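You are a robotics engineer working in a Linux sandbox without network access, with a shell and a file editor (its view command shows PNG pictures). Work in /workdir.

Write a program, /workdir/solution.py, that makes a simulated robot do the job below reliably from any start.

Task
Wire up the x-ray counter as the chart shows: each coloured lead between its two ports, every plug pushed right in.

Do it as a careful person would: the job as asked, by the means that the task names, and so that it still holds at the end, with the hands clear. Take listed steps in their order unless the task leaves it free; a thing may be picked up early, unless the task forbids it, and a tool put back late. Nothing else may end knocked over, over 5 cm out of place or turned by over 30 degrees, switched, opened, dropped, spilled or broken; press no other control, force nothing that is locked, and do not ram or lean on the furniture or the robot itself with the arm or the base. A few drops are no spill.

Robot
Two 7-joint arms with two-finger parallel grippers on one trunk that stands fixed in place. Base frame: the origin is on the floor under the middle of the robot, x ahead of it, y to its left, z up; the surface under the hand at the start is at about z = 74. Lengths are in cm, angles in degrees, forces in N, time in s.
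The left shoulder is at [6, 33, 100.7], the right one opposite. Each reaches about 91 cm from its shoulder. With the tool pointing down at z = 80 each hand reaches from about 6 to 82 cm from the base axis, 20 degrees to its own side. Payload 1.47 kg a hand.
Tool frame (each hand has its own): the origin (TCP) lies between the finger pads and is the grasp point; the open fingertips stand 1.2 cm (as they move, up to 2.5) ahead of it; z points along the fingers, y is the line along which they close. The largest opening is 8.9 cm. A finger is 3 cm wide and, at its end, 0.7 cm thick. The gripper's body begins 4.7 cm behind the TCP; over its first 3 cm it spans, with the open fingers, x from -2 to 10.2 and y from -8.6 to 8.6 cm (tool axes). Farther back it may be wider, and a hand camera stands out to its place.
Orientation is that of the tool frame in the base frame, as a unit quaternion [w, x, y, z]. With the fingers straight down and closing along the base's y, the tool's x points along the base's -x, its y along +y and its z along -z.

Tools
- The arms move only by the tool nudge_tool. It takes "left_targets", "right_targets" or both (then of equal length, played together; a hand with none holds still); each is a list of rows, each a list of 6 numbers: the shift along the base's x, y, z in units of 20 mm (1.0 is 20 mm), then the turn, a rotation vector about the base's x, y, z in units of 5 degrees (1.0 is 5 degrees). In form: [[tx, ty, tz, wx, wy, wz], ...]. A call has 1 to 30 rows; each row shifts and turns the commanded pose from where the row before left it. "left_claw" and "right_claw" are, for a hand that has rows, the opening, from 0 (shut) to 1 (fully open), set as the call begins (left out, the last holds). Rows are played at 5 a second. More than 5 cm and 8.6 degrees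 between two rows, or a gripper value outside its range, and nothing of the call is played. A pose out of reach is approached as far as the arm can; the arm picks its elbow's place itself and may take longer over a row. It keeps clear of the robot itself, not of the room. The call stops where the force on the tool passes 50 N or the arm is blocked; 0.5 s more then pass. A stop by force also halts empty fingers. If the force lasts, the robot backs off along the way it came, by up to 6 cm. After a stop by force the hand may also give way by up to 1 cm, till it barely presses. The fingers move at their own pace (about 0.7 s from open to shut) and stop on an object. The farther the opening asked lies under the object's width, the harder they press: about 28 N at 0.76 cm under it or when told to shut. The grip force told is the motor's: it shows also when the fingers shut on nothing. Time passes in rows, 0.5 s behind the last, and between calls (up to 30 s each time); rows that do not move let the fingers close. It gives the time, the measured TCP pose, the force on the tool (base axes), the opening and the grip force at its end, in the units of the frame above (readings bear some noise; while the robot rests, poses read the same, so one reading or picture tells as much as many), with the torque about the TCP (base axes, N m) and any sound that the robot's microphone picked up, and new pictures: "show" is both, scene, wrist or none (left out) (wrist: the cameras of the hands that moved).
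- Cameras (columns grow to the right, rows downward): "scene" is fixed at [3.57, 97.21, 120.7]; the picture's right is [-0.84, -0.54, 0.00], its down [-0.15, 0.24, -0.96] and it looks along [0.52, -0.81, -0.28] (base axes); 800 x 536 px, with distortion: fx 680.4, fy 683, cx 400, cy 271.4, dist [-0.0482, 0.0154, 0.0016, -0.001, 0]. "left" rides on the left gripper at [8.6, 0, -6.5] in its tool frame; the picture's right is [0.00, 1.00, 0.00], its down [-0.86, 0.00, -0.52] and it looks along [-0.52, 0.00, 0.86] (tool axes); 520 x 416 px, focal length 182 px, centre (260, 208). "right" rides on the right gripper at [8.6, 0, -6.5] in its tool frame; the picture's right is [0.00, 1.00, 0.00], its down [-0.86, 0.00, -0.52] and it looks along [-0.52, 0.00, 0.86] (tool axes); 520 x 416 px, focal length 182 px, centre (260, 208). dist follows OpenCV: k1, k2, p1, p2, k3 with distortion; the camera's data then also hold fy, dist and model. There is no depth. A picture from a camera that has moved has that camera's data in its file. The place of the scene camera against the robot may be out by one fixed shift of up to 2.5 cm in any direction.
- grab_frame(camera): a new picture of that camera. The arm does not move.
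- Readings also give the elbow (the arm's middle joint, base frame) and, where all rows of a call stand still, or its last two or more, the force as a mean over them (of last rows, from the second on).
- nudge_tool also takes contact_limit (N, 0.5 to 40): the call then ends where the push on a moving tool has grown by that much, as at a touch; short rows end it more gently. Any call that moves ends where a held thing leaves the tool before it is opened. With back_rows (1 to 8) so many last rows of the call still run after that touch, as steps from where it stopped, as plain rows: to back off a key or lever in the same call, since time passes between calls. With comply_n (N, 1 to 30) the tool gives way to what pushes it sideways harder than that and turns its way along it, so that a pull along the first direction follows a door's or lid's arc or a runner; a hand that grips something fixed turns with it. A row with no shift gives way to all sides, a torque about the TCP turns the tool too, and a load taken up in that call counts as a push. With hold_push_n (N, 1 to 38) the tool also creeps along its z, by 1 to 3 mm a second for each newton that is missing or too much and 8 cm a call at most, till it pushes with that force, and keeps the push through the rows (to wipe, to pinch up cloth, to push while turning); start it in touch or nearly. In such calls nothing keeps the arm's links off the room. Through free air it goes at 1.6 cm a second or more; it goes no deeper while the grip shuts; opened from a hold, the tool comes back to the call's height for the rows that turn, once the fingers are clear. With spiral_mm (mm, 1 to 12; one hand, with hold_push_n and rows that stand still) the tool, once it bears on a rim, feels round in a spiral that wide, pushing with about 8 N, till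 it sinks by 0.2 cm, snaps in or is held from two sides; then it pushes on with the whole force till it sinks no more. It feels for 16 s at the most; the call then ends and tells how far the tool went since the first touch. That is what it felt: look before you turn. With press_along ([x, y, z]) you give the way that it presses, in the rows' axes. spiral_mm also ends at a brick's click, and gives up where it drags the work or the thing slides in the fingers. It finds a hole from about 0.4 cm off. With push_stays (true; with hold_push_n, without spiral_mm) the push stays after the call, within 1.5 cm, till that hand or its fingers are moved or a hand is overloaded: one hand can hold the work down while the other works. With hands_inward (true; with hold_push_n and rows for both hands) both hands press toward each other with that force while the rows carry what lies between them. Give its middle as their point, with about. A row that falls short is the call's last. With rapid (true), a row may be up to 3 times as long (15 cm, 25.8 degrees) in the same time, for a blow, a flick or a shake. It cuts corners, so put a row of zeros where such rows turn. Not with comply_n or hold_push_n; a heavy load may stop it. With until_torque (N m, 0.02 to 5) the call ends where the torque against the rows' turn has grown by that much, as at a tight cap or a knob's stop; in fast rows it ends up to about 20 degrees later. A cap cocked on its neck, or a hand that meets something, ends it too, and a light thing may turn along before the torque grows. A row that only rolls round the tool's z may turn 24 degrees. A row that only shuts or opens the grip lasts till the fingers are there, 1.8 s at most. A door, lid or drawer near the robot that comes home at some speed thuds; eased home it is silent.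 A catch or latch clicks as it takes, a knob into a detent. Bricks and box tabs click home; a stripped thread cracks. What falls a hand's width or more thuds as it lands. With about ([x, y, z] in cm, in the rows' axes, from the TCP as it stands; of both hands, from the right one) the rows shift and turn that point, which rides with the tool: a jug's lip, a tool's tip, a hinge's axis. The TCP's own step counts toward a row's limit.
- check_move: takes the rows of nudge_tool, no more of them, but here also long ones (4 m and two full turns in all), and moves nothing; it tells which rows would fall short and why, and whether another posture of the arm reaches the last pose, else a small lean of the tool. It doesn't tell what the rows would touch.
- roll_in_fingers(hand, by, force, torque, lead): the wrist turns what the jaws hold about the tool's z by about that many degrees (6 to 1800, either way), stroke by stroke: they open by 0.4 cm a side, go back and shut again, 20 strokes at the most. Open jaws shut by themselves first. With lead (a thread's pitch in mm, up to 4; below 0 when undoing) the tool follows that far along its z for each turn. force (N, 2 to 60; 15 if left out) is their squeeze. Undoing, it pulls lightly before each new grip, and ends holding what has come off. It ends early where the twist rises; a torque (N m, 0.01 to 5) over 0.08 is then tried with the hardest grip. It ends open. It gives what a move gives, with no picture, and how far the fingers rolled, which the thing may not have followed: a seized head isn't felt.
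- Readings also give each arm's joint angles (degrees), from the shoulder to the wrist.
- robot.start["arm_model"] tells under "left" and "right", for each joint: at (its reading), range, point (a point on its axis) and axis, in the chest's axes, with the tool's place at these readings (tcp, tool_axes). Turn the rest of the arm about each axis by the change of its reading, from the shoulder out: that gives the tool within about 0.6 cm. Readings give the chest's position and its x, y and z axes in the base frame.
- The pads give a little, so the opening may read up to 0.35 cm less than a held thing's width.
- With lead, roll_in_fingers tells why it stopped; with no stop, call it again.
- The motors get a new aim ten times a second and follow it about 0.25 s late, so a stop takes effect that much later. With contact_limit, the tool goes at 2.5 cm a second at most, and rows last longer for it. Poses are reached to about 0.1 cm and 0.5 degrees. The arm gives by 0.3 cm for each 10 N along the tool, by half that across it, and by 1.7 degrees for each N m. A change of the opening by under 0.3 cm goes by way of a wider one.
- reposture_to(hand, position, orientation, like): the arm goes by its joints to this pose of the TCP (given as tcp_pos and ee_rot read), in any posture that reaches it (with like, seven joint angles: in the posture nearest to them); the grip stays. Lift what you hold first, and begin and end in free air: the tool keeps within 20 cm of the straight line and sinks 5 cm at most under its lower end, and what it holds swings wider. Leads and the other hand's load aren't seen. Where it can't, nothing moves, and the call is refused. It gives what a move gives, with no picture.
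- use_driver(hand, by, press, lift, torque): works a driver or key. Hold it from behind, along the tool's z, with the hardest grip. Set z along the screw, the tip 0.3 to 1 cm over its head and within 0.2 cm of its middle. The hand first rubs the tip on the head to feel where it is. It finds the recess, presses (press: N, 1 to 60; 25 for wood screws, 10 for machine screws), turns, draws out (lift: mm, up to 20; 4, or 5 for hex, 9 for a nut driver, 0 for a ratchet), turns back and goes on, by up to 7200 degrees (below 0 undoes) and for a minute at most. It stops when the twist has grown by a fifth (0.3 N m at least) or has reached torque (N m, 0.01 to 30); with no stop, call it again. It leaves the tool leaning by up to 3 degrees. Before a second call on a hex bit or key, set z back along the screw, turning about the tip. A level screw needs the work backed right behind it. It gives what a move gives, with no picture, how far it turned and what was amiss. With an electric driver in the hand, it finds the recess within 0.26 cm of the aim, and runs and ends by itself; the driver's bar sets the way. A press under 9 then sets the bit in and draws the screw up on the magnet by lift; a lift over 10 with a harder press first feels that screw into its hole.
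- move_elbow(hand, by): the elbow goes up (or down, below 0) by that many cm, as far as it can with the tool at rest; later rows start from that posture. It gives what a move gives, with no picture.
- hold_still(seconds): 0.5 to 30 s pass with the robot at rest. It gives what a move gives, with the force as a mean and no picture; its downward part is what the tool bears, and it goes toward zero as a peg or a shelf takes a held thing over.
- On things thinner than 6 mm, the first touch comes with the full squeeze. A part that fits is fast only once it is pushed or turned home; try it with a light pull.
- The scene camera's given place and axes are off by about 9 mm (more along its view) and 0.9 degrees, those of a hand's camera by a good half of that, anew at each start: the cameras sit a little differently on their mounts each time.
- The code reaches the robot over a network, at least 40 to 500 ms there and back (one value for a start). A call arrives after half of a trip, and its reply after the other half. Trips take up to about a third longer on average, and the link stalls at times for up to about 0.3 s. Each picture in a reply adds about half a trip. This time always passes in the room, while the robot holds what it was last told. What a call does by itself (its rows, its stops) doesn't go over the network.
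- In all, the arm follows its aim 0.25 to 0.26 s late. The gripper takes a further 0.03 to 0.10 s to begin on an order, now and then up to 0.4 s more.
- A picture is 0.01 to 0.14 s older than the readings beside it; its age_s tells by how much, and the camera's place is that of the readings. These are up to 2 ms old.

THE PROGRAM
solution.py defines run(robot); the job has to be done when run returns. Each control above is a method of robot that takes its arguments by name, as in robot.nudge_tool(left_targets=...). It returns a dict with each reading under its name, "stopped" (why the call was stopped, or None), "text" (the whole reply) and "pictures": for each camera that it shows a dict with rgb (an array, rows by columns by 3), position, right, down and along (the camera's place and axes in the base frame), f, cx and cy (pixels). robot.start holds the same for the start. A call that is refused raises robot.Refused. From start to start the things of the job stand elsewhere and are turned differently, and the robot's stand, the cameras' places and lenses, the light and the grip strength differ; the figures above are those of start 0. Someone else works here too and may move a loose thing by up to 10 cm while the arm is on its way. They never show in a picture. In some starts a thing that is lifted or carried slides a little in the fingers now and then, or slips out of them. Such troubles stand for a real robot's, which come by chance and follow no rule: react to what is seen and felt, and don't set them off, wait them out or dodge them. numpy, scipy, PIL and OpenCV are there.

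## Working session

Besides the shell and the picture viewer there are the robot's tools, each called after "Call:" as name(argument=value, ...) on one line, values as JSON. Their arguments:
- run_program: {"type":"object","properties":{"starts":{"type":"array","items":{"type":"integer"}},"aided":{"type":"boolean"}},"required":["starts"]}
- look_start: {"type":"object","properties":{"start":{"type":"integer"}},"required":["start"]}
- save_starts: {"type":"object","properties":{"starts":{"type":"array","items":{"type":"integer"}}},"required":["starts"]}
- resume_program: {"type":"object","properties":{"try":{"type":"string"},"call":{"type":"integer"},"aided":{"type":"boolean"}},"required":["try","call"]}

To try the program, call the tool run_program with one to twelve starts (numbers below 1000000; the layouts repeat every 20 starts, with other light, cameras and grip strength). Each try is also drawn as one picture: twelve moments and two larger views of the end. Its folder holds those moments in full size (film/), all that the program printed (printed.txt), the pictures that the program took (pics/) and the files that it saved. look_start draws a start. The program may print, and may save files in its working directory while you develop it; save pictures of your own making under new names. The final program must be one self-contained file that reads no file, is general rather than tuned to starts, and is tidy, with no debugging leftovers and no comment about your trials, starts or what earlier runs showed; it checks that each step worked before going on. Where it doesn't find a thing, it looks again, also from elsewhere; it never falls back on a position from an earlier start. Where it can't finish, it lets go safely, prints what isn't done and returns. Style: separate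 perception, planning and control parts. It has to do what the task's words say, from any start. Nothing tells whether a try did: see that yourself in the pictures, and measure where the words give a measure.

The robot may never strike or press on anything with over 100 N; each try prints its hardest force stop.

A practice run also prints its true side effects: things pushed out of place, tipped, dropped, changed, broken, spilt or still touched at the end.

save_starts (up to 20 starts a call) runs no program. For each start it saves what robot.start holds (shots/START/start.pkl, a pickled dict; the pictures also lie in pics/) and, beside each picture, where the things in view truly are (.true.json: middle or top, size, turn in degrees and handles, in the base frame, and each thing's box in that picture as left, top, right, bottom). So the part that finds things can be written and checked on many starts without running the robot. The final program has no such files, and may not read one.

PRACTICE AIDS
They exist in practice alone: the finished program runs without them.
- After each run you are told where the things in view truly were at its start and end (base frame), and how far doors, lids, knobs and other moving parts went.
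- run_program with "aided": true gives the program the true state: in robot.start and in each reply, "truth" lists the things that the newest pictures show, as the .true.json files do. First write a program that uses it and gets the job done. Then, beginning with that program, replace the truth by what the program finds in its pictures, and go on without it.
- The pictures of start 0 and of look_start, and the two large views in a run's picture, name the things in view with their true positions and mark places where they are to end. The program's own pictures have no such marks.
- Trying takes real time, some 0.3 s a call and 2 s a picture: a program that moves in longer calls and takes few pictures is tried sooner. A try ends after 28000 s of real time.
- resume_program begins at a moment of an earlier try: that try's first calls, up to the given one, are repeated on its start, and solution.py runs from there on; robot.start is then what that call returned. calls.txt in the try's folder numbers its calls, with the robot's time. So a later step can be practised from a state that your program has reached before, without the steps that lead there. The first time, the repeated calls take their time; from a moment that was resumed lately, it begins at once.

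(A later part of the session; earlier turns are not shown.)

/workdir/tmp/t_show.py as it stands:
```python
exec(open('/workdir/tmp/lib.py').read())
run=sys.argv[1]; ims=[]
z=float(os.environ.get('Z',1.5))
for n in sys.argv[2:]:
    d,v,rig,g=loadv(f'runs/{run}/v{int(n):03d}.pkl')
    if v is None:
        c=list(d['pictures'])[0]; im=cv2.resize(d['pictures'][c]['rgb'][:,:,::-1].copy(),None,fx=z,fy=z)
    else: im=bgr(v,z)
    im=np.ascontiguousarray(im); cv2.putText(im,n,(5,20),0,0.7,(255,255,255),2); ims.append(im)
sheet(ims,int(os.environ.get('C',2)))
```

```bash
cd /workdir && for r in 004_start3 005_start14 006_start3 008_start3 008_start9; do echo "## $r"; ls runs/$r | grep -v pkl | tr '\n' ' '; echo; head -c 1500 runs/$r/printed.txt; echo; grep -E "=====|!!" runs/$r/log.txt 2>/dev/null| cut -c1-150 | head -30; done
```

```text
## 004_start3
calls.txt film film.png pics printed.txt solution.py 
hold left t 66.9 p [43.63, 9.36, 82.14] F [-3.6, 1.7, 2.8] M [-0.14, -0.24, 0.01] w 1.37 28.1 q [-15.1  -2.8  63.2]
 right t 68.8 p [40.04, -19.13, 89.79] F [0.6, -0.2, 0.1] M [0.0, 0.03, 0.01] w 8.88 0.0 q [0.1 0.1 0.3]
     >> ['stops so far: 2, the hardest at 50 N']
 right t 71.1 p [43.81, -15.43, 85.54] F [0.3, 0.5, 0.4] M [-0.03, 0.05, -0.02] w 8.88 0.1 q [ -0.8  40.9 -23.1]
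     >> ['the right forearm leant on something, up to 60 N', 'hardest press of base, trunk or arm so far: 56 N', 'stops so far: 3, the hardest at 50 N', 'stopped in row 8 (right hand): the arm was blocked (forearm on something outside); the commanded pose is now the measured one']
 left t 72.1 p [43.79, 9.28, 82.23] F [-0.9, 0.3, -0.1] M [-0.01, -0.1, -0.02] w 1.37 28.0 q [-15.2  -3.   60.3]
     >> ['the right forearm leant on something, up to 38 N', 'hardest press of base, trunk or arm so far: 56 N', 'stops so far: 4, the hardest at 50 N', 'stopped in row 2 (left hand): the force on the tool passed its limit at 50 N (the readings are from after the stop); the commanded pose is now the measured one']
 left t 73.1 p [43.87, 9.11, 82.12] F [-0.1, 0.4, 0.2] M [0.01, -0.02, -0.01] w 1.37 28.0 q [-15.   -3.4  58.3]
     >> ['the right forearm leant on something, up to 26 N', 'hardest press of base, trunk or arm so far: 56 N', 'stops so far: 5, the hardest at 50 N', 'stopped in row 2 (left hand): the force on the tool passed its limit at 50 N (the readings are from after the stop); the commanded pose is n
## 005_start14
calls.txt film film.png pics printed.txt solution.py 
{'position': array([ 31.  , 100.75, 131.21]), 'right': array([-0.9866, -0.1629,  0.    ]), 'down': array([-0.0665,  0.4029, -0.9128]), 'along': array([ 0.1487, -0.9006, -0.4084]), 'f': 612.6, 'cx': 400.0, 'cy': 271.4, 'fy': 614.9, 'dist': array([-0.0482,  0.0154,  0.0016, -0.001 ,  0.    ]), 'model': 'radial', 'age_s': 0.051}
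 right t 2.4 p [33.98, -30.11, 109.99] F [-0.3, 0.9, 0.8] M [0.02, 0.0, 0.01] w 8.88 0.1 q [ 0.  0. -0.]
[ 39.7105  47.9938 116.0504]
 left t 5.7 p [39.61, 47.94, 116.01] F [0.2, -0.6, 0.1] M [-0.01, -0.03, 0.01] w 2.67 0.0 q [0.2 0.1 9.5]
 left t 8.9 p [39.82, 48.02, 116.07] F [-0.2, 0.4, -0.2] M [-0.04, -0.04, -0.01] w 2.67 0.1 q [-0.3 -0.3 54.1]
 left t 12.3 p [39.72, 48.01, 116.09] F [0.0, -0.6, 0.2] M [0.01, -0.01, -0.02] w 2.67 0.0 q [ 0.2  0.  99.5]
 left t 14.6 p [39.72, 47.96, 116.09] F [0.0, 0.6, -0.6] M [-0.02, 0.0, 0.03] w 8.86 0.0 q [ 0.   0.  99.5]
 left t 18.5 p [33.89, 20.03, 99.92] F [0.0, -0.8, -0.8] M [0.0, 0.05, 0.0] w 2.62 0.0 q [ 0.2  0.1 45. ]
[27.3, 31, 77.8] 15 every row is in reach
[27.3, 31, 77.8] 0 every row is in reach
[27.3, 31, 77.8] -20 every row is in reach
[31, 16, 77.8] 15 every row is in reach
[31, 16, 77.8] 0 every row is in reach
[31, 16, 77.8] -20 every row is in reach
[34.7, 29, 77.8] 15 every row is in reach
[34.7, 29, 77.8] 0 every row is in reach
[34.7, 29, 77.8] -20 every row is in reach
dict_keys(['stopped', 'text', 'every row is in reach', 'truth', 'pictures'])
 left t 24.8 p [27.29, 30.94, 90.13] F [0.0, 0.5
## 006_start3
calls.txt film film.png pics printed.txt solution.py 
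 right t 2.3 p [35.81, -29.94, 105.01] F [0.0, 0.6, -0.1] M [0.02, -0.01, -0.01] w 8.88 0.1 q [ 0.  0. -0.]
 left t 5.4 p [44.85, 2.02, 86.26] F [0.5, 0.0, -0.1] M [0.0, -0.02, -0.01] w 1.45 0.1 q [ 0.1  0.  -0. ]
 left t 9.9 p [44.83, 2.0, 82.64] F [-0.2, -0.3, -0.3] M [0.01, -0.06, 0.01] w 1.45 0.0 q [ 0.  0. -0.]
     >> ["stopped in row 19 (left hand): the force on the tool changed by as much as was asked; the commanded pose now lies on the row's line, as far along as the tool got"]
 left t 11.6 p [40.45, 2.01, 88.29] F [-0.8, -0.2, -0.1] M [-0.04, -0.01, 0.01] w 2.64 0.1 q [ 0.  0. -0.]
 left t 14.1 p [36.47, 17.19, 87.75] F [0.0, 0.2, 0.6] M [0.0, 0.0, 0.01] w 2.64 0.1 q [-15.1  -0.2  44.9]
 left t 16.6 p [36.15, 16.23, 82.41] F [-0.6, 0.9, -0.4] M [-0.01, 0.0, 0.01] w 2.64 0.0 q [-14.9   0.1  89.8]
 left t 18.1 p [36.11, 16.29, 78.61] F [0.0, 0.3, 0.3] M [0.01, 0.0, -0.04] w 2.64 0.1 q [-15.    0.1  90.3]
 left t 19.4 p [35.97, 16.3, 78.53] F [-1.3, -0.7, 0.0] M [0.03, -0.03, 0.03] w 2.64 0.0 q [-14.9   0.1  89.8]
 left t 21.1 p [35.91, 16.4, 77.75] F [-0.4, 0.3, 0.1] M [-0.01, 0.0, 0.0] w 2.64 0.0 q [-15.2  -0.2  90. ]
 left t 23.1 p [35.91, 16.4, 77.76] F [-0.2, -0.5, 0.5] M [0.0, 0.01, -0.02] w 1.39 27.9 q [-15.2  -0.2  90. ]
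grip 2.400000000000002 2.260000000000005
 left t 25.2 p [36.06, 16.37, 82.74] F [0.1, 0.5, -0.2] M [-0.01, 0.01, 0.01] w 1.39 27.9 q [-14.9   0.1  89.8]
 left t 27.7 p [38.3, 5.82, 83.15] F [0.5, 0.8, -0.3] M [0.01, -0.03, -0.03] w 1.39 27.5 q 
## 008_start3
calls.txt film film.png log.txt pics printed.txt solution.py 
yellow ANALYSER OUT ok 115.0
blue ANALYSER IN ok 160.6
green AMPLIFIER IN ok 205.3
blue AMPLIFIER OUT ok 247.1
yellow COUNTER IN COUNTER IN is not where it was
yellow COUNTER IN COUNTER IN is not where it was
red HV SUPPLY OUT HV SUPPLY OUT is not where it was
red HV SUPPLY OUT HV SUPPLY OUT is not where it was
red DETECTOR HV the red plug is not where it was
red DETECTOR HV the red plug did not snap into DETECTOR HV
green DETECTOR SIGNAL DETECTOR SIGNAL is not where it was
green DETECTOR SIGNAL DETECTOR SIGNAL is not where it was
real 916.1532011032104

===== yellow 1 ANALYSER OUT
===== blue 1 ANALYSER IN
===== green -1 AMPLIFIER IN
===== blue -1 AMPLIFIER OUT
===== yellow -1 COUNTER IN
!! refind_port HITCH COUNTER IN is not where it was
===== yellow -1 COUNTER IN
!! refind_port HITCH COUNTER IN is not where it was
===== red -1 HV SUPPLY OUT
!! refind_port HITCH HV SUPPLY OUT is not where it was
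===== red -1 HV SUPPLY OUT
!! refind_port HITCH HV SUPPLY OUT is not where it was
===== red 1 DETECTOR HV
===== red 1 DETECTOR HV
===== green 1 DETECTOR SIGNAL
!! refind_port HITCH DETECTOR SIGNAL is not where it was
===== green 1 DETECTOR SIGNAL
!! refind_port HITCH DETECTOR SIGNAL is not where it was
## 008_start9
calls.txt film film.png log.txt pics printed.txt solution.py 
yellow ANALYSER OUT ok 113.4
blue ANALYSER IN ok 158.8
green AMPLIFIER IN ok 205.0
blue AMPLIFIER OUT ok 246.4
yellow COUNTER IN COUNTER IN is not where it was
yellow COUNTER IN the yellow plug did not snap into COUNTER IN
red HV SUPPLY OUT HV SUPPLY OUT is not where it was
red HV SUPPLY OUT HV SUPPLY OUT is not where it was
red DETECTOR HV ok 419.0
green DETECTOR SIGNAL DETECTOR SIGNAL is not where it was
green DETECTOR SIGNAL DETECTOR SIGNAL is not where it was
real 933.2484109401703

===== yellow 1 ANALYSER OUT
===== blue 1 ANALYSER IN
===== green -1 AMPLIFIER IN
===== blue -1 AMPLIFIER OUT
===== yellow -1 COUNTER IN
!! refind_port HITCH COUNTER IN is not where it was
===== yellow -1 COUNTER IN
===== red -1 HV SUPPLY OUT
!! refind_port HITCH HV SUPPLY OUT is not where it was
===== red -1 HV SUPPLY OUT
!! refind_port HITCH HV SUPPLY OUT is not where it was
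===== red 1 DETECTOR HV
===== green 1 DETECTOR SIGNAL
!! refind_port HITCH DETECTOR SIGNAL is not where it was
===== green 1 DETECTOR SIGNAL
!! refind_port HITCH DETECTOR SIGNAL is not where it was
```

```bash
cd /workdir && ls runs/009_start8/v*.pkl | tr '\n' ' ' | sed 's/runs\/009_start8\/v//g;s/.pkl//g'; grep -E "=====|!!|PIC" runs/009_start8/log.txt | grep -E "=====|!!|-10\.|-9\.[5-9] " | cut -c1-140 | sed -n 1,60p
```

```text
002 003 004 005 007 008 009 010 011 012 013 015 017 018 019 029 030 031 032 038 046 047 048 049 055 064 066 067 068 076 085 086 087 088 095 100 101 102 103 104 110 119 120 121 122 128 137 138 139 140 146 154 156 157 158 165 172 173 174 175 176 177 178 179 180 181 182 183 184 185 186 187 188 189 190 191 192 193 194 195 196 197 198 199 200 202     2 t   9.6 r n10 p[-10.45  -0.19  20.74] a[ 1.4 21.8  0.2] F[ 0.3  0.6 -0.2] w2.48 g0 ey-38  PIC 002 
    7 t  26.4 l n11 p[-10.44  13.22  21.21] a[ 1.6 22.1 -0.1] F[ 0.2 -0.5 -0.2] w2.44 g0 ey34  PIC 007 
===== search 
   12 t  45.9 l n11 p[-6.5  19.89 21.23] a[ 1.7 -9.6  0. ] F[ 0.  -0.4 -0.2] w2.44 g0 ey31  PIC 012 
   13 t  52.1 l n 9 p[-6.82 41.95 21.26] a[  2.1 -10.2  -0. ] F[-0.1  0.4  0.2] w2.44 g0 ey36  PIC 013 
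   15 t  61.4 r n10 p[-6.74 -2.07 21.2 ] a[  1.5 -10.1   0.1] F[-0.1  0.1  0.2] w2.48 g0 ey-30  PIC 015 
===== drag red left 17.0
   29 t 105.0 l n16 p[-6.69 29.26 21.15] a[  1.7 -10.1  -0.1] F[ 0.3 -0.2  0. ] w2.49 g0 ey32  PIC 029 
===== connect yellow ANALYSER OUT left y25.8
   46 t 150.4 l n 7 p[-6.73  9.51 21.38] a[  2.  -10.2  -0.1] F[-0.1  0.2  0.3] w2.49 g0 ey38  PIC 046 
===== connect blue ANALYSER IN left y22.8
   64 t 208.5 l n 7 p[-6.52 11.78 21.23] a[ 1.6 -9.9  0. ] F[-0.5  0.2  0.1] w2.49 g0 ey27  PIC 064 
===== connect green AMPLIFIER IN right y-22.2
   85 t 273.9 r n 7 p[-6.58 -0.69 20.96] a[ 1.8 -9.5  0.2] F[-0.1 -0.   0.3] w2.50 g0 ey-30  PIC 085 
===== connect blue AMPLIFIER OUT right y-14.1
!! connect HITCH the blue plug needs another grip
===== recover 
  100 t 315.4 r n 8 p[-10.29  -0.04  20.97] a[ 1.7 22.1 -0.1] F[-0.2  0.5  0.5] w2.49 g0 ey-35  PIC 100 
  101 t 318.2 r n 8 p[ -6.67 -15.75  21.32] a[  1.7 -10.1   0. ] F[ 0.1 -0.2  0.1] w2.49 g0 ey-33  PIC 101 
===== connect blue AMPLIFIER OUT right y-18.9
  119 t 369.0 r n 7 p[-6.44 -2.91 21.22] a[  1.4 -10.    0. ] F[-0.5  0.1  0.4] w2.48 g0 ey-30  PIC 119 
===== connect yellow COUNTER IN right y-16.1
  128 t 398.0 r n22 p[ -5.78 -10.72   7.14] a[ 1.4 16.1 -0.2] F[ 0.2  0.  -0.5] w1.37 g28 ey-31  PIC 128 
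  137 t 423.5 r n 7 p[-6.48 -4.94 21.03] a[  1.9 -10.   -0.3] F[-0.4  0.2  0.4] w2.46 g0 ey-31  PIC 137 
===== connect red HV SUPPLY OUT right y11.3
  140 t 435.7 r n10 p[-10.63  13.86   5.95] a[-90.4  16.2  -0.2] F[-0.1 -0.   0. ] w2.46 g0 ey-22  PIC 140 
  154 t 471.4 r n13 p[-6.59  6.83 21.31] a[  1.6 -10.    0. ] F[ 0.3  0.3 -0.1] w2.46 g0 ey-30  PIC 154 
===== connect red DETECTOR HV left y54.8
  172 t 520.3 l n 7 p[-6.58 22.14 21.27] a[  1.8 -10.    0. ] F[ 0.1 -0.1  0.4] w2.48 g0 ey40  PIC 172 
===== connect green DETECTOR SIGNAL left y40.3
!! pick_up HITCH the left hand fell short of its goal
!! connect HITCH the left hand fell short of its goal
===== recover 
  174 t 531.3 l n17 p[-10.26  13.09  20.97] a[ 1.6 22.   0. ] F[ 0.2 -0.5  0.1] w2.48 g0 ey39  PIC 174 
  175 t 534.7 l n11 p[-6.75 42.06 20.94] a[  1.4 -10.1  -0.1] F[-0.2  0.4  0.3] w2.48 g0 ey49  PIC 175 
===== connect green DETECTOR SIGNAL left y40.3
!! pick_up HITCH the left hand fell short of its goal
!! connect HITCH the left hand fell short of its goal
===== recover 
  177 t 543.8 l n17 p[-10.42  12.88  21.04] a[ 1.8 21.8  0.1] F[ 0.3 -0.1  0.2] w2.48 g0 ey40  PIC 177 
  178 t 547.2 l n11 p[-6.72 42.02 21.23] a[  1.8 -10.   -0.1] F[-0.   0.5 -0. ] w2.48 g0 ey51  PIC 178 
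===== connect green DETECTOR SIGNAL left y40.2
!! pick_up HITCH the left hand fell short of its goal
!! connect HITCH the left hand fell short of its goal
===== recover 
  180 t 556.9 l n17 p[-10.4   12.83  20.98] a[ 1.7 21.9 -0.1] F[ 0.2 -0.6 -0. ] w2.48 g0 ey39  PIC 180 
  181 t 560.3 l n11 p[-6.63 42.18 21.37] a[  1.5 -10.    0. ] F[0.1 0.2 0. ] w2.48 g0 ey50  PIC 181 
===== connect green DETECTOR SIGNAL left y40.3
!! pick_up HITCH the left hand fell short of its goal
!! connect HITCH the left hand fell short of its goal
===== recover 
  183 t 569.5 l n16 p[-10.6   12.8   20.92] a[ 1.7 22.2  0.3] F[ 0.2 -0.2  0.3] w2.48 g0 ey40  PIC 183 
  184 t 572.8 l n11 p[-6.61 42.33 21.06] a[ 2.  -9.9 -0.1] F[ 0.2  0.3 -0.2] w2.48 g0 ey50  PIC 184 
===== connect green DETECTOR SIGNAL left y40.3
!! pick_up HITCH the left hand fell short of its goal
!! connect HITCH the left hand fell short of its goal
===== recover 
  186 t 582.2 l n17 p[-10.46  12.93  21.14] a[ 2.  22.2  0.2] F[ 0.3 -0.3  0. ] w2.48 g0 ey40  PIC 186 
  187 t 585.5 l n11 p[-6.72 42.08 20.98] a[  1.4 -10.   -0.3] F[-0.   0.4  0.1] w2.48 g0 ey51  PIC 187 
===== connect green DETECTOR SIGNAL left y40.3
```

```bash
cd /workdir && Z=1.3 C=3 python tmp/t_show.py 009_start8 29 46 64 85 137 172
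```

```text
(no output)
```

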